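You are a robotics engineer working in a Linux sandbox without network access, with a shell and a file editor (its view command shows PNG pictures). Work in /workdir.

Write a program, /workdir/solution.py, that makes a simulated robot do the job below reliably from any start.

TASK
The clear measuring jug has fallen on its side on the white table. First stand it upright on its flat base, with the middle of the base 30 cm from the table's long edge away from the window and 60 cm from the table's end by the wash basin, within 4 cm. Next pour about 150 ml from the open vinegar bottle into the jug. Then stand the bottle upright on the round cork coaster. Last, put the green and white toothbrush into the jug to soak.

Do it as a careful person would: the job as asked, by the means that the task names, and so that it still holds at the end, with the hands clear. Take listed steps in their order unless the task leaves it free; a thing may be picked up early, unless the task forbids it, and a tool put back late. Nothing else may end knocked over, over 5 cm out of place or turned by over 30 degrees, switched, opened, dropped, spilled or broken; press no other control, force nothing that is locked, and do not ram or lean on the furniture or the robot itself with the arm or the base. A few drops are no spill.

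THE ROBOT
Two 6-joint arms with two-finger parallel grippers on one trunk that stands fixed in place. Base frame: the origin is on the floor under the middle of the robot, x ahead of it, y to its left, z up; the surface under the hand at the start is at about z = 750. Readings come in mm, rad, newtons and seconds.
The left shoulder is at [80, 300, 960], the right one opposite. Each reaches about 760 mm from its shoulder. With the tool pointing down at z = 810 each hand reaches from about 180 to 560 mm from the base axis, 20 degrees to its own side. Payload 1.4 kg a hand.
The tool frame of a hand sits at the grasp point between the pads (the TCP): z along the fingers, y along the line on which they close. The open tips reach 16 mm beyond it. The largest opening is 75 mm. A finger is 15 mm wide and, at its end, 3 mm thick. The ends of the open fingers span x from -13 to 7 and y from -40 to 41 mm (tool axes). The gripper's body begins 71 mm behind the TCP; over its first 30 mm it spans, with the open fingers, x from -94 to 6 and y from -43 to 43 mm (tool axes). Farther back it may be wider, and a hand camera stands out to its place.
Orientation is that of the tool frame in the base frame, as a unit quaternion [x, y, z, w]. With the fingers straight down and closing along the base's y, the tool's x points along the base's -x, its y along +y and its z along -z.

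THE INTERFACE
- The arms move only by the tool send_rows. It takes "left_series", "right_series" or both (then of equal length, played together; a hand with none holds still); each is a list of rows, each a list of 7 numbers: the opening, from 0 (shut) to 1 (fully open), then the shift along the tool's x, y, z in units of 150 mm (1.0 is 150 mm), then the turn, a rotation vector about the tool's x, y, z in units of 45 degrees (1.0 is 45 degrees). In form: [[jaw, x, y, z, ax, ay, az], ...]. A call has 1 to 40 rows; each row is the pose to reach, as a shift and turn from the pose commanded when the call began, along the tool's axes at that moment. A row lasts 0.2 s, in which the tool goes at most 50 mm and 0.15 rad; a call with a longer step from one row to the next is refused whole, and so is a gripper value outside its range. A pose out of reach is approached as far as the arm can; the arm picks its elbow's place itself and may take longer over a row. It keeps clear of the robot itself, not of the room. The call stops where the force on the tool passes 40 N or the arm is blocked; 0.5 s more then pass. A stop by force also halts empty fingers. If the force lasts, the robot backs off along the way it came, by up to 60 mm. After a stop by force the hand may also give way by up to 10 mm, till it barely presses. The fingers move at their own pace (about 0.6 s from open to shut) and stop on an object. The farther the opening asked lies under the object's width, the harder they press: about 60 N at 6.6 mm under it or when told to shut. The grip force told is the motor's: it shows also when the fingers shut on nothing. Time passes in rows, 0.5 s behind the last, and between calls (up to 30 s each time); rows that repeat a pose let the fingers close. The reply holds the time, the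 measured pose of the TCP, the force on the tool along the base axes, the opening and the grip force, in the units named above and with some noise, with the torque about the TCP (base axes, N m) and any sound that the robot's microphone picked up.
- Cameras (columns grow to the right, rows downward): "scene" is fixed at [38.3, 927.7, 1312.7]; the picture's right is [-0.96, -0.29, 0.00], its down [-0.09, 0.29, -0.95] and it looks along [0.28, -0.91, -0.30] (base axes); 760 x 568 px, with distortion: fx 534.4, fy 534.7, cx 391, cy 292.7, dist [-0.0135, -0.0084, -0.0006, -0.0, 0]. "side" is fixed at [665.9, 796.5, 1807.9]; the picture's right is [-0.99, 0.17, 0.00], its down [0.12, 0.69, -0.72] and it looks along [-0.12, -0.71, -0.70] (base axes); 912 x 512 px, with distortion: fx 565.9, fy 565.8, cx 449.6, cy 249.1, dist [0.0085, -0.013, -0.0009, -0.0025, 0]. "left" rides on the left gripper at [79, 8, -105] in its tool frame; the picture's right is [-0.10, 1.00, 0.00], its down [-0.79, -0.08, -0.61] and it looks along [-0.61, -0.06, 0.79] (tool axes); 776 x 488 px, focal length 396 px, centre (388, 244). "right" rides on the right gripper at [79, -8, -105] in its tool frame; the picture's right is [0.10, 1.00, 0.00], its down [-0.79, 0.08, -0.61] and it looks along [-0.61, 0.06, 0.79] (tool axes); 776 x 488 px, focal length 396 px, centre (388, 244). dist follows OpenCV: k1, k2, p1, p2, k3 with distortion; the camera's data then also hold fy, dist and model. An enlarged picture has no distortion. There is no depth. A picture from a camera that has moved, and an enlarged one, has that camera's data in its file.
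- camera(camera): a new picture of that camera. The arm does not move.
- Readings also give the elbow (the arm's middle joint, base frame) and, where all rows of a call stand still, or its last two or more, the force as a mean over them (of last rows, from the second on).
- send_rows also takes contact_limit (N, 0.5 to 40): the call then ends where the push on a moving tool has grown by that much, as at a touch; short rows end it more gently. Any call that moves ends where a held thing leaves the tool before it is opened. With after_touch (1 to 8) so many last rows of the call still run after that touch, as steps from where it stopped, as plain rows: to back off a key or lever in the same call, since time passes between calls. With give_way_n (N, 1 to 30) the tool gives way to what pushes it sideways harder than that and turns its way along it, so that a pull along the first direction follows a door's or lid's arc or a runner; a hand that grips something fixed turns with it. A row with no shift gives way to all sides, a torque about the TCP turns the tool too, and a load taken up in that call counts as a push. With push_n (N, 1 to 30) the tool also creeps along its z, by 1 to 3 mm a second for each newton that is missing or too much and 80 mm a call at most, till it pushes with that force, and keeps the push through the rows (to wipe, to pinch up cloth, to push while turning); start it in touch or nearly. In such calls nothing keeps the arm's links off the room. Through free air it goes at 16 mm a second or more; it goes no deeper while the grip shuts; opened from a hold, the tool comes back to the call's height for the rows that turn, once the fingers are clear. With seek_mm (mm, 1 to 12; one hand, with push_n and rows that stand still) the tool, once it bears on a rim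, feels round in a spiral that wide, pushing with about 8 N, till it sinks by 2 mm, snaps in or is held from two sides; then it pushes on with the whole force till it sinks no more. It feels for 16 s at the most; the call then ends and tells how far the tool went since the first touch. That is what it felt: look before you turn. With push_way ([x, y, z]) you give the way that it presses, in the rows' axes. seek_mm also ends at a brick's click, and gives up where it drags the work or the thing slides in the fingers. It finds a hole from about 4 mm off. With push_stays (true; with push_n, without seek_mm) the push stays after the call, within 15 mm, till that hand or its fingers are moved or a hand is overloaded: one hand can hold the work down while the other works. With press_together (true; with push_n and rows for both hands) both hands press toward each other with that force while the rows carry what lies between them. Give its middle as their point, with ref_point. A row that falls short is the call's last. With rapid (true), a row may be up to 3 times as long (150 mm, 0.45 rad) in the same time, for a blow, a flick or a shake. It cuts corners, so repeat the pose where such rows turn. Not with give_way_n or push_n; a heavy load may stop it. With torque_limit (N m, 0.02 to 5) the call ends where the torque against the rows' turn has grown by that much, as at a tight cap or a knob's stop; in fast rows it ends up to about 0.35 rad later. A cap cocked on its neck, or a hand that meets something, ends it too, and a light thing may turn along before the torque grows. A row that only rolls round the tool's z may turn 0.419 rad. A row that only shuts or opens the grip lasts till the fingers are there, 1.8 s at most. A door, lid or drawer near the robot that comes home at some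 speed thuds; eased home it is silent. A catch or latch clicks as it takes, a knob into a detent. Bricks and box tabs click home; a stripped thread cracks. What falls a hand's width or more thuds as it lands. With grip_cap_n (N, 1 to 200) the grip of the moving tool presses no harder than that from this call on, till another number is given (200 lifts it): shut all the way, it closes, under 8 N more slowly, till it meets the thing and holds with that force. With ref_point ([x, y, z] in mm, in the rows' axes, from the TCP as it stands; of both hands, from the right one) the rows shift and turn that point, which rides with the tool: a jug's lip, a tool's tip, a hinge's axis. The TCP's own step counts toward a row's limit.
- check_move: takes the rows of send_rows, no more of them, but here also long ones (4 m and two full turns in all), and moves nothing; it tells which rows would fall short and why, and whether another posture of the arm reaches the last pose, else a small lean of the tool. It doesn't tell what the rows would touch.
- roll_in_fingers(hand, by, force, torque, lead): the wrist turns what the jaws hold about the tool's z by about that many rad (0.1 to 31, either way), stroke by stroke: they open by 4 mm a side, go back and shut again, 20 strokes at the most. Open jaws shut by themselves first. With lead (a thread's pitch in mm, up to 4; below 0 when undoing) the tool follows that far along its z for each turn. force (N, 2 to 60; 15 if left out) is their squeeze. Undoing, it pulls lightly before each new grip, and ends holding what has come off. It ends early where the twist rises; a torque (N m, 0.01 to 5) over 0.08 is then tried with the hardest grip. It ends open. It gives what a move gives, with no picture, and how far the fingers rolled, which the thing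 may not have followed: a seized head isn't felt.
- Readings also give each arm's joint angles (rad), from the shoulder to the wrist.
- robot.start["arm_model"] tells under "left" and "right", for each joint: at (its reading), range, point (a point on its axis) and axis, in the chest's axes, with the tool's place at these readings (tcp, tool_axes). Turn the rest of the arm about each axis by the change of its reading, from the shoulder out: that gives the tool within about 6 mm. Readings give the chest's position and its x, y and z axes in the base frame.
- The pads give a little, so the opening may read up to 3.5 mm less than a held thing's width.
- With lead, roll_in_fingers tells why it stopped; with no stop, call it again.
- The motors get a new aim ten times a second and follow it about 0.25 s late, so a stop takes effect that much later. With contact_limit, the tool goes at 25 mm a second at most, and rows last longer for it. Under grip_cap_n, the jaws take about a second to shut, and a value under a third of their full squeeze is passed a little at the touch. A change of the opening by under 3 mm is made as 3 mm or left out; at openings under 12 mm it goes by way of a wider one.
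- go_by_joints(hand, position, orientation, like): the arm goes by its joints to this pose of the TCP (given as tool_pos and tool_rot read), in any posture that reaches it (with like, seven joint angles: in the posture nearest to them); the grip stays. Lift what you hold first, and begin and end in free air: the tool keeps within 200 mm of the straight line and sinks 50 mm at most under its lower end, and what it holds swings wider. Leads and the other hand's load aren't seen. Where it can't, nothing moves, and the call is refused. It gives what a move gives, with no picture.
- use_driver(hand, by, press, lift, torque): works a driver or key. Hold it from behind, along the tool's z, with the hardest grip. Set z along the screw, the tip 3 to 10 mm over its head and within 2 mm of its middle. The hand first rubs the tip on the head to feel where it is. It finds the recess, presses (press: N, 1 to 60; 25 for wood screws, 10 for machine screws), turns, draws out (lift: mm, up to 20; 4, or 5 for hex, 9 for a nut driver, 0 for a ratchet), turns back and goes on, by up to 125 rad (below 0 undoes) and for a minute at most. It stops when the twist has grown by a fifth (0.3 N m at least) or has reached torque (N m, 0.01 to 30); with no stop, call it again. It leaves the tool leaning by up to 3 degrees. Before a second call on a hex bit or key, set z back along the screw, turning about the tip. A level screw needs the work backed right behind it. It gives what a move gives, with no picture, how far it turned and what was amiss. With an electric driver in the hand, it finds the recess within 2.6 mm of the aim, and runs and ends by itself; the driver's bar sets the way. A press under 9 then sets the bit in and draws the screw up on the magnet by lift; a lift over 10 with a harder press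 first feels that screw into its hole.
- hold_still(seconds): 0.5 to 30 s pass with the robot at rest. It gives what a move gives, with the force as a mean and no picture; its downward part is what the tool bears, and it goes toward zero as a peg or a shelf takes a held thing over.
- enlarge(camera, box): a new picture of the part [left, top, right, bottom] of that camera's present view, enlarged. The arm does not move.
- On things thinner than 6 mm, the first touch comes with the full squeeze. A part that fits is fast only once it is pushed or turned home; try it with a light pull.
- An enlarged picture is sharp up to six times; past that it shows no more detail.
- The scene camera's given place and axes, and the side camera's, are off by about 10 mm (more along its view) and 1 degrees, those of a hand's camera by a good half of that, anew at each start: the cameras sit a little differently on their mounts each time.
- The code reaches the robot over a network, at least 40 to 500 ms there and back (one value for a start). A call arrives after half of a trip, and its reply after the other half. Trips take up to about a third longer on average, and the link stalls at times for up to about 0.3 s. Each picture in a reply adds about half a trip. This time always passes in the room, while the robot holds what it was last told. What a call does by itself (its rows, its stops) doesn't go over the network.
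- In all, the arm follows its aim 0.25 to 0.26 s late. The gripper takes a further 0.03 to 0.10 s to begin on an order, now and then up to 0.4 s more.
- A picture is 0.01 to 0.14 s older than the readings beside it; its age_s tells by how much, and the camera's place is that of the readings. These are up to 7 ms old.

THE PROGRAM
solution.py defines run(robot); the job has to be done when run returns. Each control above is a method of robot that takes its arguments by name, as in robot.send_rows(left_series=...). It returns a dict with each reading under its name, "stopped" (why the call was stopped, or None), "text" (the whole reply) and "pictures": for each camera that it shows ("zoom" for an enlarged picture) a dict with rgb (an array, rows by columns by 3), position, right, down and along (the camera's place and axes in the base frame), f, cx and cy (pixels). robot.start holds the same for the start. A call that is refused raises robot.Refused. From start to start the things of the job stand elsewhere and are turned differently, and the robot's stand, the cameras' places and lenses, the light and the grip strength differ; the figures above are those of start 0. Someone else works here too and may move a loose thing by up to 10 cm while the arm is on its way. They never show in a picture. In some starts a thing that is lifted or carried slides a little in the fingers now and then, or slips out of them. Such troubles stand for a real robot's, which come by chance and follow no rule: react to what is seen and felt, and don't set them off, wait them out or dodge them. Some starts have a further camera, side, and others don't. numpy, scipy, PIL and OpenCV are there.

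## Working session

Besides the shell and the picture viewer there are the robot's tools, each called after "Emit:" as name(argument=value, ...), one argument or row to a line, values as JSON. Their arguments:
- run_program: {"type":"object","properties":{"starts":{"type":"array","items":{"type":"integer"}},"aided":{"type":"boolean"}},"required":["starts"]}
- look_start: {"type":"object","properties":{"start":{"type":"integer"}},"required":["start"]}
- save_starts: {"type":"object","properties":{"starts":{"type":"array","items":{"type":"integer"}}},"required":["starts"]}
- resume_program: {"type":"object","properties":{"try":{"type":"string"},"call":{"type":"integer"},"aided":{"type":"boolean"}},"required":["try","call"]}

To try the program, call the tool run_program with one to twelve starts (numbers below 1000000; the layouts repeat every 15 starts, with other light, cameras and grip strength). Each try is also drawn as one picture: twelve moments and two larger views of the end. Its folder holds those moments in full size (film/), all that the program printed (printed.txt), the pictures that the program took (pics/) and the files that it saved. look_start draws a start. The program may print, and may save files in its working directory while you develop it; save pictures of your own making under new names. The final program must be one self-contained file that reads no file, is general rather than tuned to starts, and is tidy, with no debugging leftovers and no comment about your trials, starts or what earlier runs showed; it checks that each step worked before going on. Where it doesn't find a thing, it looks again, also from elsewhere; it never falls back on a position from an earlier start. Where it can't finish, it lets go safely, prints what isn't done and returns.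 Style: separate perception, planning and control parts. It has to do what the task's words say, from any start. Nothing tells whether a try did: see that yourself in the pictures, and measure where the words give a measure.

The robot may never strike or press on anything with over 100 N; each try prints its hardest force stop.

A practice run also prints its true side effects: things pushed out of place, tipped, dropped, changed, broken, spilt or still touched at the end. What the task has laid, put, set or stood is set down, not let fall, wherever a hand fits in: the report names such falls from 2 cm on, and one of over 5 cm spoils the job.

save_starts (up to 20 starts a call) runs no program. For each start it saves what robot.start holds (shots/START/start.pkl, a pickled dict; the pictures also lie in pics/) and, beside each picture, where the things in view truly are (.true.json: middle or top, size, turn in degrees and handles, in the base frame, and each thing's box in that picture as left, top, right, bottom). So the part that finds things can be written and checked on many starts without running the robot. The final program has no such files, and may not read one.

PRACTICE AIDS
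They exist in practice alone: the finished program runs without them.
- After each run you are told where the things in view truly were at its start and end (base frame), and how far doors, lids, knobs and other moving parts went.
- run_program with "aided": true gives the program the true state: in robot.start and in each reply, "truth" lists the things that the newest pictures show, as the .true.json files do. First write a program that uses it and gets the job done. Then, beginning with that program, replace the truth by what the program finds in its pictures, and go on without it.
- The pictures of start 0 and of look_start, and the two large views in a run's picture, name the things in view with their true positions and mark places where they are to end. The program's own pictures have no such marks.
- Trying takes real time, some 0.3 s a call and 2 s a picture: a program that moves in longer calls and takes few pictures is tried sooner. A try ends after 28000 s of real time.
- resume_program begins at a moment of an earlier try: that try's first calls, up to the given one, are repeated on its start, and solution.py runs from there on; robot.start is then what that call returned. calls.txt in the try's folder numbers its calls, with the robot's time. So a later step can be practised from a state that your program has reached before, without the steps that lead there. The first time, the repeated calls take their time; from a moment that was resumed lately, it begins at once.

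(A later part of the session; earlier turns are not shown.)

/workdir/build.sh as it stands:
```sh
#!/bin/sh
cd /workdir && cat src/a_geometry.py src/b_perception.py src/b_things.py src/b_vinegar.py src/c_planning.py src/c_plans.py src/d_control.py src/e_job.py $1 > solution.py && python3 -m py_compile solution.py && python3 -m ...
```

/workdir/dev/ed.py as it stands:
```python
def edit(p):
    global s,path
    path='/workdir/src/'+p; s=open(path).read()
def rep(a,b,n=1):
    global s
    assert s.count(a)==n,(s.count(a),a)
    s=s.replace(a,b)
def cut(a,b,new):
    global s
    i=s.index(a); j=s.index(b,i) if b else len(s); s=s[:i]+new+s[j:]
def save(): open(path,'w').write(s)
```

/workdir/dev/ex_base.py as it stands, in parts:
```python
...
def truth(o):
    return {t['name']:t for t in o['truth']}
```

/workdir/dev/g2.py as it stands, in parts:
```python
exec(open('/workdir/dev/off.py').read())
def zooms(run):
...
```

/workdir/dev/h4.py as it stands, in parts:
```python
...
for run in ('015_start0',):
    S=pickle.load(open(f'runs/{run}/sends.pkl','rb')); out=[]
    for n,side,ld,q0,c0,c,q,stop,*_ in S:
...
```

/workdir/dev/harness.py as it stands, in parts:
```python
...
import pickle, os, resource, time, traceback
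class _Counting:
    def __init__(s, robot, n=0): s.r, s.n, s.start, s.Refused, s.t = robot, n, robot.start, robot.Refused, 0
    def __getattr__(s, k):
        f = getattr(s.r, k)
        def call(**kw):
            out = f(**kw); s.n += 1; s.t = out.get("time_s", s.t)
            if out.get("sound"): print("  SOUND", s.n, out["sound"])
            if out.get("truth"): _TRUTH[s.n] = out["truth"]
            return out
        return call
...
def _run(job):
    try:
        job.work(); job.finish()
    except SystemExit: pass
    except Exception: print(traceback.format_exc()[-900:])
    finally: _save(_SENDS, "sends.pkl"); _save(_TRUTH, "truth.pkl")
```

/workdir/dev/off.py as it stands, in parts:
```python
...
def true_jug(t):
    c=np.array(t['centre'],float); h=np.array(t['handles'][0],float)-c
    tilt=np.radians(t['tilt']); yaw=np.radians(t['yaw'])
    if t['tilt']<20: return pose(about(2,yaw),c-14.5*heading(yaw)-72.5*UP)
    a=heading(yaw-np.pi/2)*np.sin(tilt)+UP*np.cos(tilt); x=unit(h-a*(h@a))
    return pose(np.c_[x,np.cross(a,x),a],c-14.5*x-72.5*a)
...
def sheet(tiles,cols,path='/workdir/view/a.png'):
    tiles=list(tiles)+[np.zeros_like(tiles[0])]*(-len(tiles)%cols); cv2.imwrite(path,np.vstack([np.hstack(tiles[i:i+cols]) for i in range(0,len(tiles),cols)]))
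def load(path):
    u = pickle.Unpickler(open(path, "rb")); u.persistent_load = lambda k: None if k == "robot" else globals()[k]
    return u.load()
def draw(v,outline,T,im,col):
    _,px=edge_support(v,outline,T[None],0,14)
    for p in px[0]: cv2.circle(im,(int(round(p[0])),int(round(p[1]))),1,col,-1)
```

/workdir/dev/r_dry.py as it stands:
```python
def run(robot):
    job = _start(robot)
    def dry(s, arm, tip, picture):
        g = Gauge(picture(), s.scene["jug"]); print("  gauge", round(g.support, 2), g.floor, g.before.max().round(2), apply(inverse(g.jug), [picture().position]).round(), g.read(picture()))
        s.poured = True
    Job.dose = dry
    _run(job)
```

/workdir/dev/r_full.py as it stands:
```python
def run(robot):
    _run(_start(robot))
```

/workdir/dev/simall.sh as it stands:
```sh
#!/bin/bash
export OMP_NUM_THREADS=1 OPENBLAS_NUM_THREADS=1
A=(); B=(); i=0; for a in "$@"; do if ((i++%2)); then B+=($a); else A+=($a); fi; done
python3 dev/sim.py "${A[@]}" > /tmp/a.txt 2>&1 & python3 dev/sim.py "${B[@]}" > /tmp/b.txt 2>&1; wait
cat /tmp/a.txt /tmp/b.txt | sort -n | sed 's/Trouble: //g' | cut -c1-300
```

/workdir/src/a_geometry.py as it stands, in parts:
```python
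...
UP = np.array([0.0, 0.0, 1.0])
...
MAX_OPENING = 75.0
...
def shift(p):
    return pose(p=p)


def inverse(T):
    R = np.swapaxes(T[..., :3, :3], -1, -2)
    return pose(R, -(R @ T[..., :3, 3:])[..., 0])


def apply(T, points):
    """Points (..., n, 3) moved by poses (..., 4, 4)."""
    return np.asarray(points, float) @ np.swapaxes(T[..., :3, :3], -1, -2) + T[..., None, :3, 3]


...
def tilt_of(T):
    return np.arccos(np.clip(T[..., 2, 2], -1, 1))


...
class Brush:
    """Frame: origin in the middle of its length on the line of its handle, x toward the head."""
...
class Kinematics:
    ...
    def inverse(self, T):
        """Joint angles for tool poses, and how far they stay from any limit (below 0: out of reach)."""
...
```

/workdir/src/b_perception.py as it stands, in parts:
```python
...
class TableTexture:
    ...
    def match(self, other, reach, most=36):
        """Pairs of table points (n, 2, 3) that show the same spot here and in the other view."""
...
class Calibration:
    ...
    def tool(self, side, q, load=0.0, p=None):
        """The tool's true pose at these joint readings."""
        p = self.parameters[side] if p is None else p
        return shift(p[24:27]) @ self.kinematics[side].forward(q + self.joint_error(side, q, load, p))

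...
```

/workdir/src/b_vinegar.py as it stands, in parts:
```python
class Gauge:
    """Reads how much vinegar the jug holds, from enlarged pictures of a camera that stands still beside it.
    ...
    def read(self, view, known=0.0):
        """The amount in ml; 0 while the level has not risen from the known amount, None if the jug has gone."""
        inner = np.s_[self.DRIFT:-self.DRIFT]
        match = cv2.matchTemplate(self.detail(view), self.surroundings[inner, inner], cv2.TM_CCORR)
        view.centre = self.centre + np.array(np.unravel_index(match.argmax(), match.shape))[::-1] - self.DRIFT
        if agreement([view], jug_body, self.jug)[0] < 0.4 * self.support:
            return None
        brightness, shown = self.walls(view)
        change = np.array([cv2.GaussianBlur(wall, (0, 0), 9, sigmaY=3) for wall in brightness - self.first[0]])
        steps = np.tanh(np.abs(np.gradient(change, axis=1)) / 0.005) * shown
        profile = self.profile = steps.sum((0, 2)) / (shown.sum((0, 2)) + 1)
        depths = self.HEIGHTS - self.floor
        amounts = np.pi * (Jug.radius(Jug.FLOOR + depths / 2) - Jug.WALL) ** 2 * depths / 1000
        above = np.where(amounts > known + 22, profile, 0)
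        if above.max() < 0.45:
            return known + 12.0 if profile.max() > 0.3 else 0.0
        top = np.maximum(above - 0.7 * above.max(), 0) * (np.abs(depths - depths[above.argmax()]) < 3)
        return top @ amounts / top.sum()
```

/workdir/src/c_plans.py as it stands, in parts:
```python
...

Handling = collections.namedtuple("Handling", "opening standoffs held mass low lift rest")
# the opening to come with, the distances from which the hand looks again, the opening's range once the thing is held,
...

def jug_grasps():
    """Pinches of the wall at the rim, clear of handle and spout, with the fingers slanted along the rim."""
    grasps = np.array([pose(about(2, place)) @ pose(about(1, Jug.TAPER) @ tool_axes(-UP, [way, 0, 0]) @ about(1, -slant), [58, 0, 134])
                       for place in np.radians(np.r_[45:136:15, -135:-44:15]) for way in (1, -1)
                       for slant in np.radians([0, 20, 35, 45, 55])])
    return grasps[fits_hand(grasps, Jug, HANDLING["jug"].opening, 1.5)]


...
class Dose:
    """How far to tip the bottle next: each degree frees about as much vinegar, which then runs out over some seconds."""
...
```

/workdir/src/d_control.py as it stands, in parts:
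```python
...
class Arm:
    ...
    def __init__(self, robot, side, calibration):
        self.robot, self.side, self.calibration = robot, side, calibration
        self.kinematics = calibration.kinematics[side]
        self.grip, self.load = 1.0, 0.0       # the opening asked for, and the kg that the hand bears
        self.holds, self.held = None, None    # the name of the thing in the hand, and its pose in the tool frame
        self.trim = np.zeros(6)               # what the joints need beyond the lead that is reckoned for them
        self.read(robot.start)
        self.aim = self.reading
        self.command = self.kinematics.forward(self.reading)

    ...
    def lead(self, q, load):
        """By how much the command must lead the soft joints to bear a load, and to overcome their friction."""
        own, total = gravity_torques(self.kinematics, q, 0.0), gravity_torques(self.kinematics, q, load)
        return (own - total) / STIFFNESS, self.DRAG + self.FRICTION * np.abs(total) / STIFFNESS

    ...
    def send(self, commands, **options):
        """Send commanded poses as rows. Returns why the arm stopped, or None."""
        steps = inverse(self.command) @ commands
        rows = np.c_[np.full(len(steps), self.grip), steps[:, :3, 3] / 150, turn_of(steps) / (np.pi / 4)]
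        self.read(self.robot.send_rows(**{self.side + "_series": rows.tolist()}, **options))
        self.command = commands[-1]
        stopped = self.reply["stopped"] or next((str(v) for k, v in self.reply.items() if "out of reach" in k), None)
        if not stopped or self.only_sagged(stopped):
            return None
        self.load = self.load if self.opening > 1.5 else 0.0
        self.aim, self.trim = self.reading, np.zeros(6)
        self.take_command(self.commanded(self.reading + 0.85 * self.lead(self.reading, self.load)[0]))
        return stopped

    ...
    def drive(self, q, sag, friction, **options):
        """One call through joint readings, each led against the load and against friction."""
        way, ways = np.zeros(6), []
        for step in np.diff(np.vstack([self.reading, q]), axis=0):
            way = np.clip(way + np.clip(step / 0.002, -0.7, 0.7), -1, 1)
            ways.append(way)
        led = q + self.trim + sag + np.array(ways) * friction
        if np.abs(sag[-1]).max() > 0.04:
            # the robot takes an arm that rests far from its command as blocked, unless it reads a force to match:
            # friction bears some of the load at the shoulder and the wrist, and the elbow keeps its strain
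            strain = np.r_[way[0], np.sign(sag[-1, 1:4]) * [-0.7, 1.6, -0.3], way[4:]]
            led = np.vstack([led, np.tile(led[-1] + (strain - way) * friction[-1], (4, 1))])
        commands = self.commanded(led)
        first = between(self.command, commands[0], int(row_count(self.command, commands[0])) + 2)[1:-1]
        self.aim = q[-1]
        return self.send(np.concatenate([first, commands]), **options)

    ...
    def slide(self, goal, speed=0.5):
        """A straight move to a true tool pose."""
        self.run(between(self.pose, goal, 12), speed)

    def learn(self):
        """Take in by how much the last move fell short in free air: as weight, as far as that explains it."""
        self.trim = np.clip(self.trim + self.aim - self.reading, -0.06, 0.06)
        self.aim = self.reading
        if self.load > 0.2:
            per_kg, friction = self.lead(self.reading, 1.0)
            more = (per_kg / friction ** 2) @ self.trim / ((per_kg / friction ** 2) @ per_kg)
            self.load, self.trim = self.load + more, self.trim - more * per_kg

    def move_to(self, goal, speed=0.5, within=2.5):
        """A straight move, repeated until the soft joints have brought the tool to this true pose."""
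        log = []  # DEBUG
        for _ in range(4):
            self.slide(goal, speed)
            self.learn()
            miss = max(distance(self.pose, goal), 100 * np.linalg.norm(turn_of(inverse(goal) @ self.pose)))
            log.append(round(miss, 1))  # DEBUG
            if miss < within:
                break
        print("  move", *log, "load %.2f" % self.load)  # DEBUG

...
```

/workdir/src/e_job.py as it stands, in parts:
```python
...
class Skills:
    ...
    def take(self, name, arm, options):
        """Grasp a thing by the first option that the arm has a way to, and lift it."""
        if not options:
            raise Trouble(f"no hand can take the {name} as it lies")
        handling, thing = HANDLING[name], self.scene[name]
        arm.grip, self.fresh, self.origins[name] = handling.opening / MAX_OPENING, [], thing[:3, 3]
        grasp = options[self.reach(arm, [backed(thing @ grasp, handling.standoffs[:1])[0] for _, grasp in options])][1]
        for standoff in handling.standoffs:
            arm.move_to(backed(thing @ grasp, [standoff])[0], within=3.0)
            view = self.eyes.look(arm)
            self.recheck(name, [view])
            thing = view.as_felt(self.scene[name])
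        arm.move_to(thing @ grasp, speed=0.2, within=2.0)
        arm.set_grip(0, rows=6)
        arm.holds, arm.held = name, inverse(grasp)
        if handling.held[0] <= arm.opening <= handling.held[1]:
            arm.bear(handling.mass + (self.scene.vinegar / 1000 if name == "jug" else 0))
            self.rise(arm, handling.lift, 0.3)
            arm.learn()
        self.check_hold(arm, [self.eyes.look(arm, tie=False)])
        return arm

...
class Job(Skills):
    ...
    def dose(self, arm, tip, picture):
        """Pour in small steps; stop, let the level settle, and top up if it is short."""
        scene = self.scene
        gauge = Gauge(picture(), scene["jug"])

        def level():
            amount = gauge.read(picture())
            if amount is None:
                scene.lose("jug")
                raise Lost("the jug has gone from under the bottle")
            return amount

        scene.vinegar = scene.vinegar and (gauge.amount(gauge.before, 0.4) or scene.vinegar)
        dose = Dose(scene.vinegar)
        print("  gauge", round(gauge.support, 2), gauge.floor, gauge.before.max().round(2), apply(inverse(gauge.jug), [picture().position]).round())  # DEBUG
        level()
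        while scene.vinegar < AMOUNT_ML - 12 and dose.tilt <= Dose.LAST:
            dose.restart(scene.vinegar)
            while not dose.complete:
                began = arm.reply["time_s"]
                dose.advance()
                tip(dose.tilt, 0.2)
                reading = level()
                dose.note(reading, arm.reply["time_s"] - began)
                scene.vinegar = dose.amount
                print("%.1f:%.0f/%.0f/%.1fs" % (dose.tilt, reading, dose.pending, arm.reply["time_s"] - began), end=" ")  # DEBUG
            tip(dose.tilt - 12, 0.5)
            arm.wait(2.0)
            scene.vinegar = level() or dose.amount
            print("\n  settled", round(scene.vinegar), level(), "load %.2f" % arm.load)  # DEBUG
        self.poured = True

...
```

View /workdir/view/a.png

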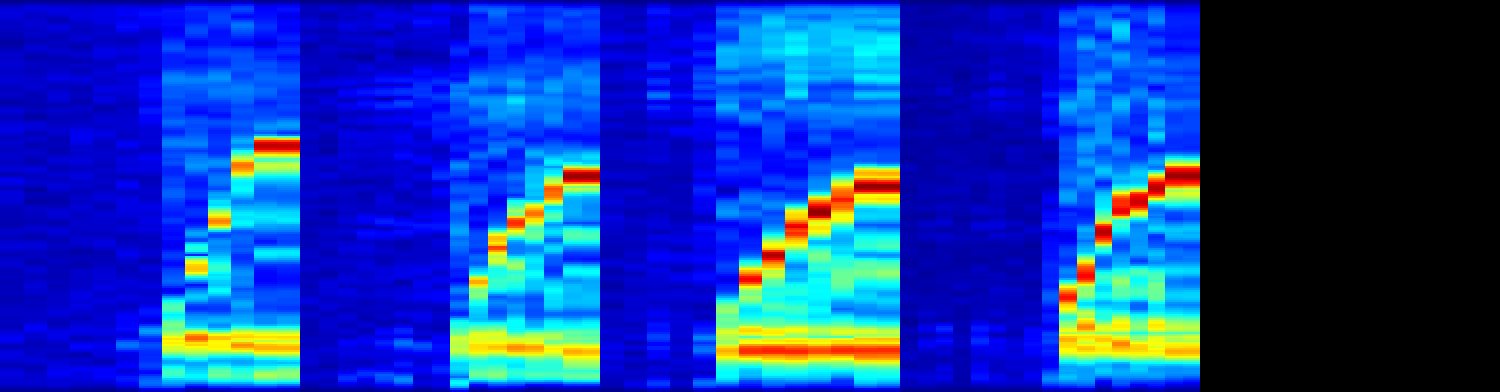

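```bash
cd /workdir && python3 - <<'E'
exec(open('/workdir/dev/ed.py').read())
edit('b_vinegar.py')
rep("above.max() < 0.45","above.max() < 0.5"); rep("profile.max() > 0.3 else","profile.max() > 0.42 else")
rep("profile = self.profile = steps.sum((0, 2)) / (shown.sum((0, 2)) + 1)\n","profile = steps.sum((0, 2)) / (shown.sum((0, 2)) + 1)\n        self.profile = profile  # DEBUG\n")
save()
edit('e_job.py')
rep('''        gauge = Gauge(picture(), scene["jug"])

        def level():
            amount = gauge.read(picture())''','''        gauge, dose, known = Gauge(picture(), scene["jug"]), Dose(scene.vinegar), scene.vinegar

        def level():
            amount = gauge.read(picture(), known)''')
rep('''        scene.vinegar = scene.vinegar and (gauge.amount(gauge.before, 0.4) or scene.vinegar)
        dose = Dose(scene.vinegar)
''','')
rep("gauge.floor, gauge.before.max().round(2), apply(inverse(gauge.jug), [picture().position]).round())  # DEBUG\n        level()\n","gauge.floor)  # DEBUG\n")
rep('round(scene.vinegar), level(), "load','round(scene.vinegar), "load')
save()
E
sed -i 's/g.before.max().round(2), //' dev/r_dry.py
cat > dev/b1.py <<'E'
exec(open('/workdir/dev/off.py').read())
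tiles=[]
for run,a,b in [(x.split(':')[0],*map(int,x.split(':')[1:])) for x in sys.argv[1:]]:
  T=pickle.load(open(f'runs/{run}/truth.pkl','rb')); S=pickle.load(open(f'runs/{run}/sends.pkl','rb'))
  job,_=load(sorted(glob.glob(f'runs/{run}/cp_*.pkl'),key=lambda f:abs(int(f.split('_')[-1][:-4])-a))[0])
  for n,side,ld,q0,c0,c,q,stop,F,M,op in S:
    if a<=n<=b:
        P=job.calibration.tool(side,q); low=apply(P,[[-9,0,13],[0,0,16],[7,0,16]])[:,2].min()-750
        print(n,side[0],P[:3,3].round(1),'tip %.1f'%low,'zdir',P[:3,2].round(2),np.round(F),op,stop and stop[:20])
  for f in sorted(glob.glob(f'runs/{run}/views/*.pkl')):
    n=int(f[-8:-4])
    if a<=n<=b+4:
        v,poses,arms=load(f); im=v.rgb[...,::-1].copy()
        if 'brush' in poses: draw(v,brush_outline,poses['brush'],im,(0,0,255))
        cv2.putText(im,run[9:]+' %d'%n,(150,20),0,0.7,(0,0,255)); tiles.append(im[:400,130:650]); print('  view',n,(v.expected-v.pose)[:3,3].round(1),[t['centre'] for t in T.get(n,[]) if 'brush' in t['name']])
sheet(tiles[:6],3)
E
python3 dev/b1.py 025_start0:184:197 025_start2:190:202
```

```text
184 l [ 263.6 -162.6  853.5] tip 86.2 zdir [-0.15 -0.2  -0.97] [ 4. -7.  1.] 44.1 None
185 l [ 263.  -166.1  854.8] tip 87.5 zdir [-0.15 -0.21 -0.97] [-1.  4. -1.] 44.1 None
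188 l [ 247.1 -182.3  804.9] tip 37.6 zdir [-0.16 -0.22 -0.96] [ 0. -1.  2.] 44.1 None
191 l [ 242.  -191.8  768.7] tip 1.5 zdir [-0.16 -0.21 -0.96] [-4. 13.  1.] 44.1 None
192 l [ 241.  -191.8  773.7] tip 6.4 zdir [-0.16 -0.22 -0.96] [ 4. -7. -1.] 44.1 None
193 l [ 241.6 -190.   768.5] tip 1.2 zdir [-0.16 -0.21 -0.96] [0. 1. 1.] 44.1 None
194 l [ 240.8 -192.4  774.8] tip 7.5 zdir [-0.16 -0.22 -0.96] [-4. 10.  1.] 44.1 None
195 l [ 241.6 -194.9  778.1] tip 10.8 zdir [-0.16 -0.23 -0.96] [ 0. -1.  1.] 0.0 None
  view 187 [0. 0. 0.] [[299.0, -124.0, 758.0]]
  view 190 [0. 0. 0.] [[299.0, -124.0, 758.0]]
  view 197 [0. 0. 0.] [[301.0, -125.0, 758.0]]
192 r [ 248.4 -148.2  804. ] tip 36.7 zdir [-0.12  0.24 -0.96] [-1. -1.  3.] 44.0 None
195 r [ 240.5 -141.7  769.6] tip 2.3 zdir [-0.13  0.23 -0.96] [-2. -1.  0.] 44.0 None
196 r [ 243.6 -137.5  771.2] tip 3.9 zdir [-0.12  0.24 -0.96] [ 0. -1. -2.] 44.0 None
197 r [ 243.9 -138.4  771. ] tip 3.7 zdir [-0.12  0.24 -0.96] [ 3.  3. -1.] 44.0 None
198 r [ 243.7 -138.5  770.9] tip 3.6 zdir [-0.12  0.24 -0.96] [ 0.  1. -0.] 12.8 None
199 r [ 243.6 -138.7  771. ] tip 3.7 zdir [-0.12  0.24 -0.96] [ 0.  0. -1.] 12.8 None
201 r [ 243.  -138.6  818.3] tip 51.0 zdir [-0.12  0.24 -0.96] [ 1. -0. -0.] 0.0 stopped in row 8 (ri
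  view 191 [0. 0. 0.] [[288.0, -209.0, 758.0]]
  view 194 [0. 0. 0.] [[288.0, -209.0, 758.0]]
  view 203 [0. 0. 0.] [[289.0, -207.0, 758.0]]
```

View /workdir/view/a.png

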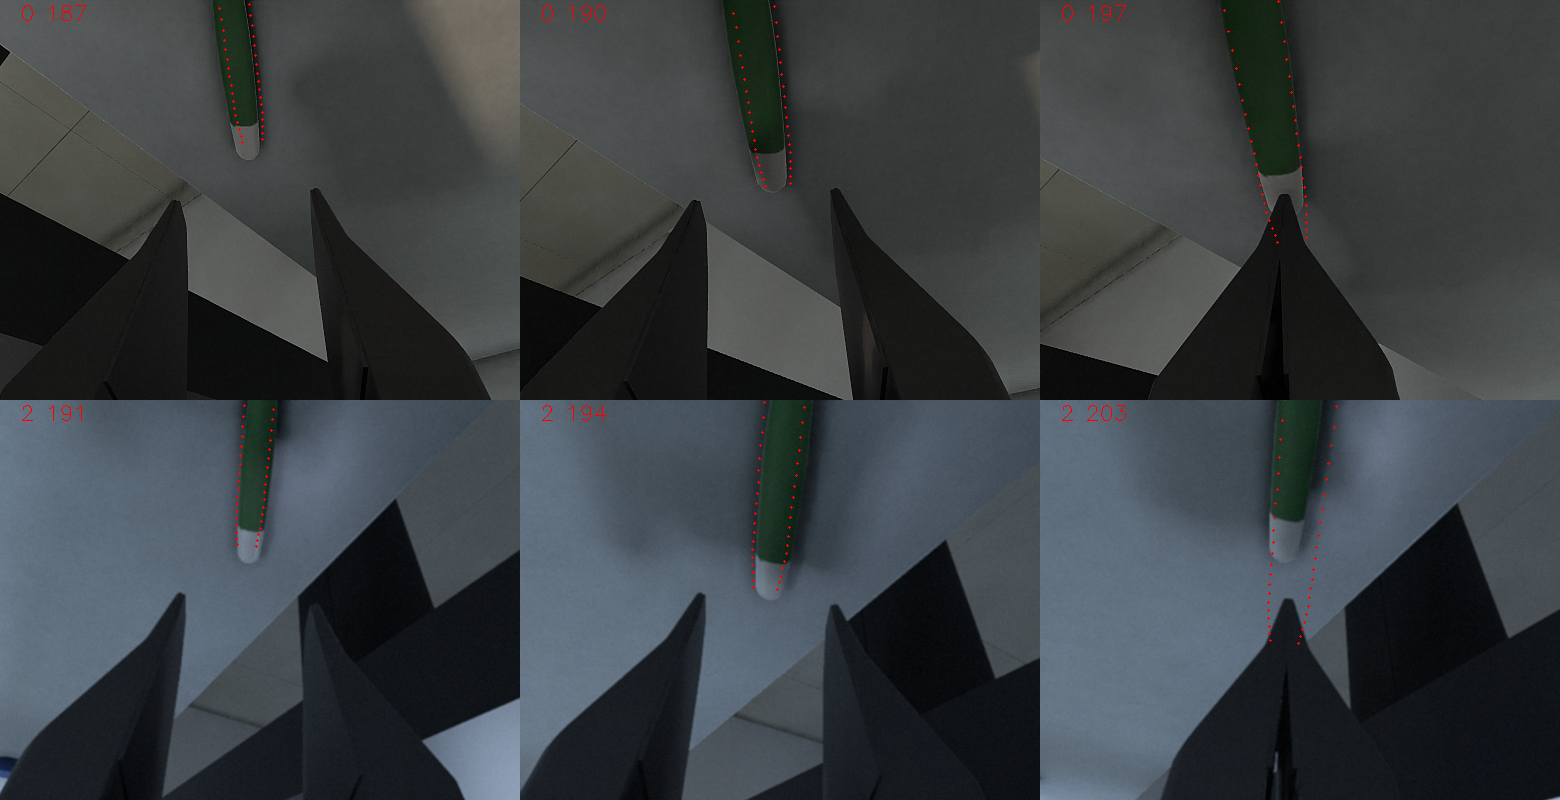

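```bash
cd /workdir && python3 - <<'E'
exec(open('/workdir/dev/ed.py').read())
edit('d_control.py')
rep('''        self.trim = np.zeros(6)               # what the joints need beyond the lead that is reckoned for them
''','''        self.trim = np.zeros((2, 6))          # what the joints need beyond the reckoned lead: always, and the way they go
        self.way = np.zeros(6)                # how each joint last went against its friction, from -1 to 1
''')
rep("self.aim, self.trim = self.reading, np.zeros(6)","self.aim, self.trim = self.reading, np.zeros((2, 6))")
rep('''        led = q + self.trim + sag + np.array(ways) * friction
''','''        led, self.way = q + sag + self.trim[0] + np.array(ways) * np.maximum(friction + self.trim[1], 0), way
''')
rep('''            led = np.vstack([led, np.tile(led[-1] + (strain - way) * friction[-1], (4, 1))])
''','''            led, self.way = np.vstack([led, np.tile(led[-1] + (strain - way) * friction[-1], (4, 1))]), np.zeros(6)
''')
rep("        self.trim = np.zeros(6)\n","        self.trim = np.zeros((2, 6))\n",2)
cut('''    def learn(self):''','''    def move_to(''','''    def learn(self):
        """Take in by how much the last move fell short in free air: as friction, as bias and as weight."""
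        shares = np.array([1 - self.way ** 2 / 2, self.way / 2])
        self.trim, self.aim = np.clip(self.trim + shares * (self.aim - self.reading), -0.06, 0.06), self.reading
        if self.load > 0.2:
            per_kg, friction = self.lead(self.reading, 1.0)
            more = (per_kg / friction ** 2) @ self.trim[0] / ((per_kg / friction ** 2) @ per_kg)
            self.load += more
            self.trim[0] -= more * per_kg

''')
save()
edit('c_plans.py')
cut('Handling = collections','def jug_grasps','''Handling = collections.namedtuple("Handling", [
    "opening",      # with which the hand comes
    "standoffs",    # the distances from which it looks again
    "press",        # how far it sinks before it shuts, so that the fingertips surely touch the table
    "held",         # the range of its opening once the thing is held
    "mass",         # in kg
    "low",          # how much lower than elsewhere the fingers may go
    "lift",         # how high the thing is lifted
    "rest"])        # the height of the thing's origin when it rests on the table
HANDLING = {"jug": Handling(38.0, (80, 34), 0.0, (-1, 9), 0.12, 25.0, 60.0, 0.0),
            "bottle": Handling(MAX_OPENING, (85, 52), 0.0, (58, 70), 0.68, 25.0, 170.0, 0.0),
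            "brush": Handling(44.0, (90, 35), 5.0, (3, 18), 0.0, 60.0, 80.0, Brush.AXIS_Z)}


''')
save()
edit('e_job.py')
rep('''        arm.move_to(thing @ grasp, speed=0.2, within=2.0)
''','''        arm.move_to(thing @ grasp, speed=0.2, within=2.0 + handling.press / 2)
        if handling.press:
            arm.slide(shift(-handling.press * UP) @ thing @ grasp, speed=0.1)
''')
save()
E
./build.sh "dev/harness.py dev/r_full.py"; grep -n "trim" src/*.py | cut -c1-150
```

```text
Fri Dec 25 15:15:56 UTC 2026
src/d_control.py:31:        self.trim = np.zeros((2, 6))          # what the joints need beyond the reckoned lead: always, and the way they go
src/d_control.py:70:        self.aim, self.trim = self.reading, np.zeros((2, 6))
src/d_control.py:98:        led, self.way = q + sag + self.trim[0] + np.array(ways) * np.maximum(friction + self.trim[1], 0), way
src/d_control.py:134:        self.trim = np.zeros((2, 6))
src/d_control.py:144:        self.trim, self.aim = np.clip(self.trim + shares * (self.aim - self.reading), -0.06, 0.06), self.reading
src/d_control.py:147:            more = (per_kg / friction ** 2) @ self.trim[0] / ((per_kg / friction ** 2) @ per_kg)
src/d_control.py:149:            self.trim[0] -= more * per_kg
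src/d_control.py:165:        self.trim = np.zeros((2, 6))
```

View /workdir/runs/025_start0/film.png

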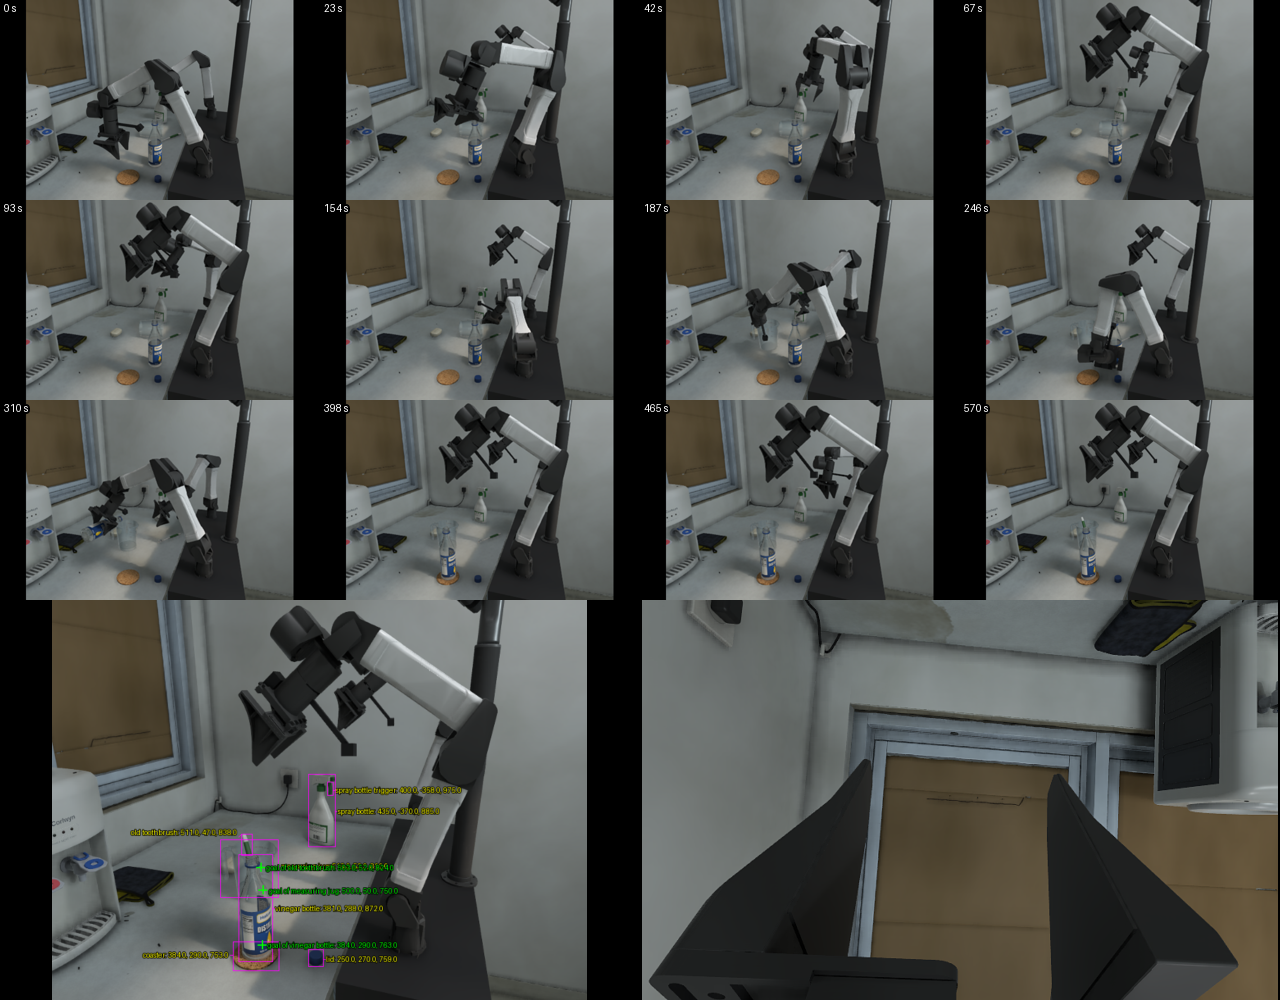

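```bash
cd /workdir && python3 - <<'E'
s=open('dev/harness.py').read()
s=s.replace("class _Counting:",'''import builtins
_LOG = open("log.txt", "w")
def print(*a, **k):
    builtins.print(*a, **{**k, "file": _LOG, "flush": True})
    if a and str(a[0]).lstrip().startswith(("Trouble", "Not", "The jug", "STOP", "SOUND", "Traceback", "Error")): builtins.print(*a, flush=True)
class _Counting:''',1).replace("print(traceback.format_exc()[-900:])",'print("Traceback", traceback.format_exc()[-900:])')
open('dev/harness.py','w').write(s)
E
./build.sh "dev/harness.py dev/r_full.py"; dev/simall.sh 2 4 5 6 | cut -c1-150
```

```text
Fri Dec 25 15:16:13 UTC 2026
2  jug l 1.30, bot l 1.30, foot 1.00 eye 302,134, bru r 1.30 | t 279 gap 75 sag 58 cpu 24 
4  jug l 1.30, bot l 1.30, foot 1.00 eye 290,150, bru r 1.30 | t 282 gap 48 sag 65 cpu 25 
5  jug l 1.30, bot l 1.22, foot 0.96 eye 285,144, bru r 0.99 | t 294 gap 53 sag 55 cpu 32 
6  jug l 1.30, bot l 0.90, foot 1.00 eye 290,150, bru r 1.30 | t 284 gap 80 sag 47 cpu 28 
```

Emit:
run_program(
  starts=[16,18,19,20,21],
  aided=true,
)

```text
start 16: the program ran to its end; ended at 573 s after 247 calls; force stops 0; side effects: none; picture: runs/026_start16/film.png
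truly, at the start (base frame, mm): measuring jug middle [466.0, -180.0, 803.0], turned -88.0 degrees; white table top [770.0, -140.0, 750.0], turned -90.0 degrees; vinegar bottle middle [405.0, 126.0, 866.0], turned 117.0 degrees; coaster middle [455.0, 314.0, 753.0], turned -161.0 degrees; old toothbrush middle [394.0, -237.0, 758.0], turned -99.0 degrees; lid middle [414.0, 220.0, 759.0], turned -90.0 degrees; spray bottle trigger middle [565.0, -408.0, 975.0], turned to -0.0 degrees (shut 0.0, open 20.0); spray bottle middle [600.0, -420.0, 885.0], turned -20.0 degrees; dry dropping middle [661.0, 278.0, 752.0], turned -35.0 degrees; bar of soap middle [699.0, -120.0, 765.0], turned -90.0 degrees; blue cold water paddle middle [800.0, 298.0, 950.0], turned to -0.0 degrees (shut 0.0, open 20.0); red hot water paddle middle [804.0, 401.0, 950.0], turned to -0.0 degrees (shut 0.0, open 20.0)
truly, at the end (base frame, mm): measuring jug middle [568.0, -5.0, 822.0], turned -33.0 degrees; white table top [770.0, -140.0, 750.0], turned -90.0 degrees; vinegar bottle middle [454.0, 314.0, 872.0], turned 148.0 degrees; coaster middle [458.0, 315.0, 753.0], turned -162.0 degrees; old toothbrush middle [561.0, 11.0, 838.0], turned -124.0 degrees; spray bottle trigger middle [565.0, -408.0, 975.0], turned to -0.0 degrees (shut 0.0, open 20.0)
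truly, parts that move: spray bottle trigger turns from 0 (shut) to 20 (open) degrees: -0 at the start, -0 to -0 on the way, -0 at the end; blue cold water paddle turns from 0 (shut) to 20 (open) degrees: -0 at the start, -0 to -0 on the way, -0 at the end; red hot water paddle turns from 0 (shut) to 20 (open) degrees: -0 at the start, -0 to -0 on the way, -0 at the end
Trouble: the brush is no longer where it was
The jug holds about 154 ml.

start 18: the program ran to its end; ended at 526 s after 218 calls; force stops 0; side effects: none; picture: runs/026_start18/film.png
truly, at the start (base frame, mm): measuring jug middle [375.0, -128.0, 798.0], turned -82.0 degrees; white table top [670.0, -90.0, 750.0], turned -90.0 degrees; vinegar bottle middle [310.0, 162.0, 866.0], turned 109.0 degrees; coaster middle [460.0, 278.0, 753.0], turned 171.0 degrees; old toothbrush middle [382.0, -175.0, 758.0], turned 6.0 degrees; spray bottle trigger middle [430.0, -309.0, 975.0], turned to -0.0 degrees (shut 0.0, open 20.0); spray bottle middle [465.0, -321.0, 885.0], turned -20.0 degrees; lid middle [280.0, 319.0, 759.0], turned -90.0 degrees; dry dropping middle [561.0, 328.0, 752.0], turned -35.0 degrees; bar of soap middle [599.0, -70.0, 765.0], turned -90.0 degrees; blue cold water paddle middle [700.0, 348.0, 950.0], turned to -0.0 degrees (shut 0.0, open 20.0); dry dropping middle [600.0, -24.0, 751.0], turned -110.0 degrees; red hot water paddle middle [704.0, 451.0, 950.0], turned to -0.0 degrees (shut 0.0, open 20.0); drip tray grille middle [732.0, 402.0, 778.0], turned -92.0 degrees; drip tray middle [732.0, 402.0, 768.0], turned -92.0 degrees
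truly, at the end (base frame, mm): measuring jug middle [461.0, 36.0, 822.0], turned -51.0 degrees; white table top [670.0, -90.0, 750.0], turned -90.0 degrees; vinegar bottle middle [459.0, 280.0, 872.0], turned 129.0 degrees; coaster middle [460.0, 278.0, 753.0], turned 171.0 degrees; old toothbrush middle [461.0, 43.0, 838.0], turned 156.0 degrees; spray bottle trigger middle [430.0, -309.0, 975.0], turned to -0.0 degrees (shut 0.0, open 20.0); spray bottle middle [465.0, -321.0, 885.0], turned -20.0 degrees; lid middle [280.0, 319.0, 759.0], turned -90.0 degrees
truly, parts that move: spray bottle trigger turns from 0 (shut) to 20 (open) degrees: -0 at the start, -0 to -0 on the way, -0 at the end; blue cold water paddle turns from 0 (shut) to 20 (open) degrees: -0 at the start, -0 to -0 on the way, -0 at the end; red hot water paddle turns from 0 (shut) to 20 (open) degrees: -0 at the start, -0 to -0 on the way, -0 at the end
The jug holds about 152 ml.

start 19: the program ran to its end; ended at 527 s after 230 calls; force stops 0; side effects: none; picture: runs/026_start19/film.png
truly, at the start (base frame, mm): measuring jug middle [423.0, -83.0, 798.0], turned -81.0 degrees; white table top [720.0, -40.0, 750.0], turned -90.0 degrees; vinegar bottle middle [446.0, 303.0, 866.0], turned -60.0 degrees; coaster middle [535.0, 468.0, 753.0], turned -92.0 degrees; old toothbrush middle [269.0, -183.0, 758.0], turned 80.0 degrees; spray bottle middle [515.0, -245.0, 885.0], turned -22.0 degrees; spray bottle trigger middle [481.0, -232.0, 975.0], turned to -0.0 degrees (shut 0.0, open 20.0); lid middle [330.0, 394.0, 759.0], turned -90.0 degrees; dry dropping middle [611.0, 378.0, 752.0], turned -35.0 degrees; dispenser plug middle [670.0, -575.0, 930.0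], turned 180.0 degrees; bar of soap middle [649.0, -20.0, 765.0], turned -90.0 degrees
truly, at the end (base frame, mm): measuring jug middle [517.0, 109.0, 822.0], turned 22.0 degrees; white table top [720.0, -40.0, 750.0], turned -90.0 degrees; vinegar bottle middle [547.0, 467.0, 872.0], turned -62.0 degrees; coaster middle [542.0, 469.0, 753.0], turned -92.0 degrees; old toothbrush middle [497.0, 95.0, 835.0], turned 93.0 degrees; spray bottle trigger middle [481.0, -232.0, 975.0], turned to -0.0 degrees (shut 0.0, open 20.0); spray bottle middle [515.0, -245.0, 885.0], turned -22.0 degrees; lid middle [330.0, 394.0, 759.0], turned -90.0 degrees
truly, parts that move: spray bottle trigger turns from 0 (shut) to 20 (open) degrees: -0 at the start, -0 to -0 on the way, -0 at the end; blue cold water paddle turns from 0 (shut) to 20 (open) degrees: -0 at the start, -0 to -0 on the way, -0 at the end; red hot water paddle turns from 0 (shut) to 20 (open) degrees: -0 at the start, -0 to -0 on the way, -0 at the end
The jug holds about 160 ml.

start 20: the program ran to its end; ended at 556 s after 223 calls; force stops 0; side effects: none; picture: runs/026_start20/film.png
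truly, at the start (base frame, mm): measuring jug middle [473.0, -183.0, 798.0], turned -81.0 degrees; white table top [770.0, -140.0, 750.0], turned -90.0 degrees; vinegar bottle middle [382.0, 142.0, 866.0], turned 14.0 degrees; coaster middle [441.0, 279.0, 753.0], turned 55.0 degrees; old toothbrush middle [364.0, -400.0, 758.0], turned 114.0 degrees; spray bottle trigger middle [450.0, -408.0, 975.0], turned to -0.0 degrees (shut 0.0, open 20.0); spray bottle middle [485.0, -420.0, 885.0], turned -20.0 degrees; lid middle [299.0, 220.0, 759.0], turned -90.0 degrees; dry dropping middle [661.0, 278.0, 752.0], turned -35.0 degrees; bar of soap middle [699.0, -120.0, 765.0], turned -90.0 degrees; blue cold water paddle middle [800.0, 298.0, 950.0], turned to -0.0 degrees (shut 0.0, open 20.0); red hot water paddle middle [804.0, 401.0, 950.0], turned to -0.0 degrees (shut 0.0, open 20.0)
truly, at the end (base frame, mm): measuring jug middle [562.0, 4.0, 822.0], turned 22.0 degrees; white table top [770.0, -140.0, 750.0], turned -90.0 degrees; vinegar bottle middle [447.0, 284.0, 872.0], turned 40.0 degrees; coaster middle [446.0, 279.0, 753.0], turned 55.0 degrees; old toothbrush middle [546.0, 8.0, 838.0], turned -76.0 degrees; spray bottle trigger middle [450.0, -408.0, 975.0], turned to -0.0 degrees (shut 0.0, open 20.0); spray bottle middle [485.0, -420.0, 885.0], turned -20.0 degrees; lid middle [299.0, 220.0, 759.0], turned -90.0 degrees
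truly, parts that move: spray bottle trigger turns from 0 (shut) to 20 (open) degrees: -0 at the start, -0 to -0 on the way, -0 at the end; blue cold water paddle turns from 0 (shut) to 20 (open) degrees: -0 at the start, -0 to -0 on the way, -0 at the end; red hot water paddle turns from 0 (shut) to 20 (open) degrees: -0 at the start, -0 to -0 on the way, -0 at the end
The jug holds about 157 ml.

start 21: the program ran to its end; ended at 530 s after 224 calls; force stops 0; side effects: none; picture: runs/026_start21/film.png
truly, at the start (base frame, mm): measuring jug middle [371.0, -126.0, 803.0], turned -90.0 degrees; white table top [670.0, -90.0, 750.0], turned -90.0 degrees; vinegar bottle middle [376.0, 342.0, 866.0], turned 152.0 degrees; coaster middle [494.0, 325.0, 753.0], turned 168.0 degrees; old toothbrush middle [317.0, -120.0, 758.0], turned 142.0 degrees; spray bottle trigger middle [430.0, -309.0, 975.0], turned to -0.0 degrees (shut 0.0, open 20.0); spray bottle middle [465.0, -321.0, 885.0], turned -20.0 degrees; dry dropping middle [561.0, 328.0, 752.0], turned -35.0 degrees; blue cold water paddle middle [700.0, 348.0, 950.0], turned to -0.0 degrees (shut 0.0, open 20.0); lid middle [280.0, 319.0, 759.0], turned -90.0 degrees; dry dropping middle [706.0, 273.0, 751.0], turned -155.0 degrees; red hot water paddle middle [704.0, 451.0, 950.0], turned to -0.0 degrees (shut 0.0, open 20.0); drip tray grille middle [732.0, 402.0, 778.0], turned -92.0 degrees; bar of soap middle [599.0, -70.0, 765.0], turned -90.0 degrees; drip tray middle [732.0, 402.0, 768.0], turned -92.0 degrees; water dispenser middle [840.0, 397.0, 942.0], turned -92.0 degrees
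truly, at the end (base frame, mm): measuring jug middle [469.0, 48.0, 822.0], turned 1.0 degrees; white table top [670.0, -90.0, 750.0], turned -90.0 degrees; vinegar bottle middle [493.0, 327.0, 872.0], turned 153.0 degrees; coaster middle [494.0, 326.0, 753.0], turned 168.0 degrees; old toothbrush middle [453.0, 58.0, 838.0], turned -80.0 degrees; spray bottle trigger middle [430.0, -309.0, 975.0], turned to -0.0 degrees (shut 0.0, open 20.0); spray bottle middle [465.0, -321.0, 885.0], turned -20.0 degrees; blue cold water paddle middle [700.0, 348.0, 950.0], turned to -0.0 degrees (shut 0.0, open 20.0); lid middle [280.0, 319.0, 759.0], turned -90.0 degrees
truly, parts that move: spray bottle trigger turns from 0 (shut) to 20 (open) degrees: -0 at the start, -0 to -0 on the way, -0 at the end; blue cold water paddle turns from 0 (shut) to 20 (open) degrees: -0 at the start, -0 to -0 on the way, -0 at the end; red hot water paddle turns from 0 (shut) to 20 (open) degrees: -0 at the start, -0 to -0 on the way, -0 at the end
The jug holds about 162 ml.
```

```bash
cd /workdir && cat > dev/sum.py <<'E'
import sys,re,glob
for run in sorted(sum([glob.glob(f'/workdir/runs/{a}*') for a in sys.argv[1:]],[])):
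    L=open(run+'/log.txt').read().splitlines(); print('##',run[14:])
    print(' moves',' '.join('/'.join(l.split()[1:-2]) for l in L if l.startswith('  move') and (len(l.split())>5 or float(l.split()[-3])>3.5)))
    print(' ',' | '.join(re.sub(r'\s+',' ',l.strip()) for l in L if l.startswith(('  down','  plans'))))
    print(' ',' '.join(re.sub(r'/\d+/[\d.]+s','',' '.join(x for x in l.split() if not re.match(r'[\d.]+:0/',x))) for l in L if re.match(r'\d\d\.\d:|  settled|  gauge',l)))
E
python3 dev/sum.py 026; cat > dev/e1.py <<'E'
# estimate against truth for the held bottle, and the coaster's motion
exec(open('/workdir/dev/off.py').read())
for run in sorted(sum([glob.glob(f'/workdir/runs/{a}*') for a in sys.argv[1:]],[])):
  T=pickle.load(open(f'{run}/truth.pkl','rb')); out=[]; off=None
  for f in sorted(glob.glob(f'{run}/views/*.pkl')):
    n=int(f[-8:-4]); v,poses,arms=load(f); tr={t['name']:t for t in T.get(n,[])}
    if any(a[2]=='bottle' for a in arms.values()) and 'vinegar bottle' in tr:
        t=tr['vinegar bottle']; B=poses['bottle']; j=next(T[k] for k in sorted(T,key=lambda k:abs(k-n)) if any('jug' in x['name'] for x in T[k])); j=true_jug([x for x in j if 'jug' in x['name']][0])
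        e=apply(B,[[0,0,116.5]])[0]-t['centre']-(poses['jug']-j)[:3,3]*[1,1,0]; tl=np.degrees(tilt_of(B))
        if v.whole and len(out) and out[-1].startswith('z'): out.pop()
        out.append(f"{'z' if v.whole else ''}{tl:.0f}/{t['tilt']}:{e.round().astype(int).tolist()}".replace(' ',''))
  print(run[18:],*out)
E
python3 dev/e1.py 025 026
```

```text
## 026_start16
 moves 4.7/4.8/2.7/0.8 5.1
  plans jug [1.3, -1.0] | down [ 1.3 -1.4 1.2] 0.7 | plans bottle [1.2, -1.0] | down [3.1 0.7 0.6] 0.8 | plans brush [1.09, 1.3] | plans brush [1.09, 1.3]
  gauge 0.62 1.75 87.0:28 87.8:59 89.1:88 89.9:113 90.2:124 90.6:146 settled 154 load 0.57
## 026_start18
 moves 
  plans jug [1.01, -1.0] | down [ 0.6 -1. 0.4] 0.3 | plans bottle [0.89, 0.32] | down [ 0.8 1. -1.2] 0.2 | plans brush [0.13, 0.35]
  gauge 0.46 2.0 81.0:12 81.9:29 83.2:54 84.6:82 85.6:106 86.1:126 86.4:143 settled 152 load 0.65
## 026_start19
 moves 4.1 4.3/3.1/0.6
  plans jug [1.3, -1.0] | down [ 2.8 -0. -0.4] 0.6 | plans bottle [1.3, -1.0] | down [7. 0.9 3.4] 1.5 | plans brush [-1.0, 1.1]
  gauge 0.56 1.75 89.0:46 89.6:73 90.8:103 91.3:118 91.6:133 91.7:150 settled 160 load 0.65
## 026_start20
 moves 2.7/4.3/1.7
  plans jug [1.3, -1.0] | down [ 0.7 1.7 -2.7] 0.3 | plans bottle [1.07, 0.69] | down [6.3 0.7 3.3] 1.6 | plans brush [-1.0, 0.99]
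  gauge 0.71 2.0 83.0:24 84.0:49 85.4:78 86.7:113 87.0:133 87.1:148 settled 157 load 0.64
## 026_start21
 moves 3.5/4.7/2.2 3.6 4.9/4.3/4.5/4.1
  plans jug [1.3, -1.0] | down [ 2. -1.6 0.3] 0.5 | plans bottle [0.89, -1.0] | down [ 0.4 -0.2 -1.3] 0.2 | plans brush [-1.0, 1.3]
  gauge 0.42 2.0 85.0:29 85.9:75 87.1:100 87.7:125 87.9:135 88.1:152 settled 162 load 0.48
start0 0/0:[3,5,-1] 0/3:[1,-2,-6] 39/42:[-3,-2,-6] z77/77:[-6,-4,1] 0/1:[-4,2,2] 0/1:[-4,3,2]
start10 1/0:[3,2,-3] 2/7:[0,-4,-7] 40/45:[-5,-7,-8] z71/76:[-4,-12,-7] 0/4:[3,-6,3] 0/4:[3,-5,3]
start14 0/1:[-2,1,0] 0/2:[-2,0,-1] 39/40:[-3,-6,-1] z77/77:[-3,-1,-4] 0/2:[-7,4,0] 0/2:[-7,4,1]
start2 1/1:[-3,-1,-4] 0/0:[-3,-1,-5] 39/39:[-2,0,-5] z77/76:[-2,5,-5] 0/1:[-6,-3,-5] 0/1:[-5,-2,-4]
start16 0/0:[-3,-4,2] 0/0:[-3,-1,-3] 39/39:[-6,-8,-6] z79/77:[-5,-5,-8] 0/1:[-5,-6,0] 0/1:[-5,-5,0]
start18 1/0:[4,0,-4] 1/4:[1,-1,-10] 40/43:[-3,-3,-9] z74/74:[-4,-3,-2] 0/1:[-2,1,-2] 0/1:[-1,2,-2]
start19 0/2:[13,8,11] 0/3:[9,-7,9] 39/38:[4,-18,2] z79/77:[5,-18,-5] 1/1:[13,3,10] 0/1:[13,2,10]
start20 0/0:[2,2,-4] 0/0:[1,-2,-7] 39/39:[-2,-2,-6] z75/76:[-4,-1,0] 0/1:[-1,1,0] 0/1:[-2,2,0]
start21 1/0:[-6,-3,-1] 1/4:[-2,-1,-6] 39/43:[-6,-2,-5] z76/80:[-5,2,-3] 1/4:[-11,-6,-6] 1/4:[-11,-5,-6]
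```

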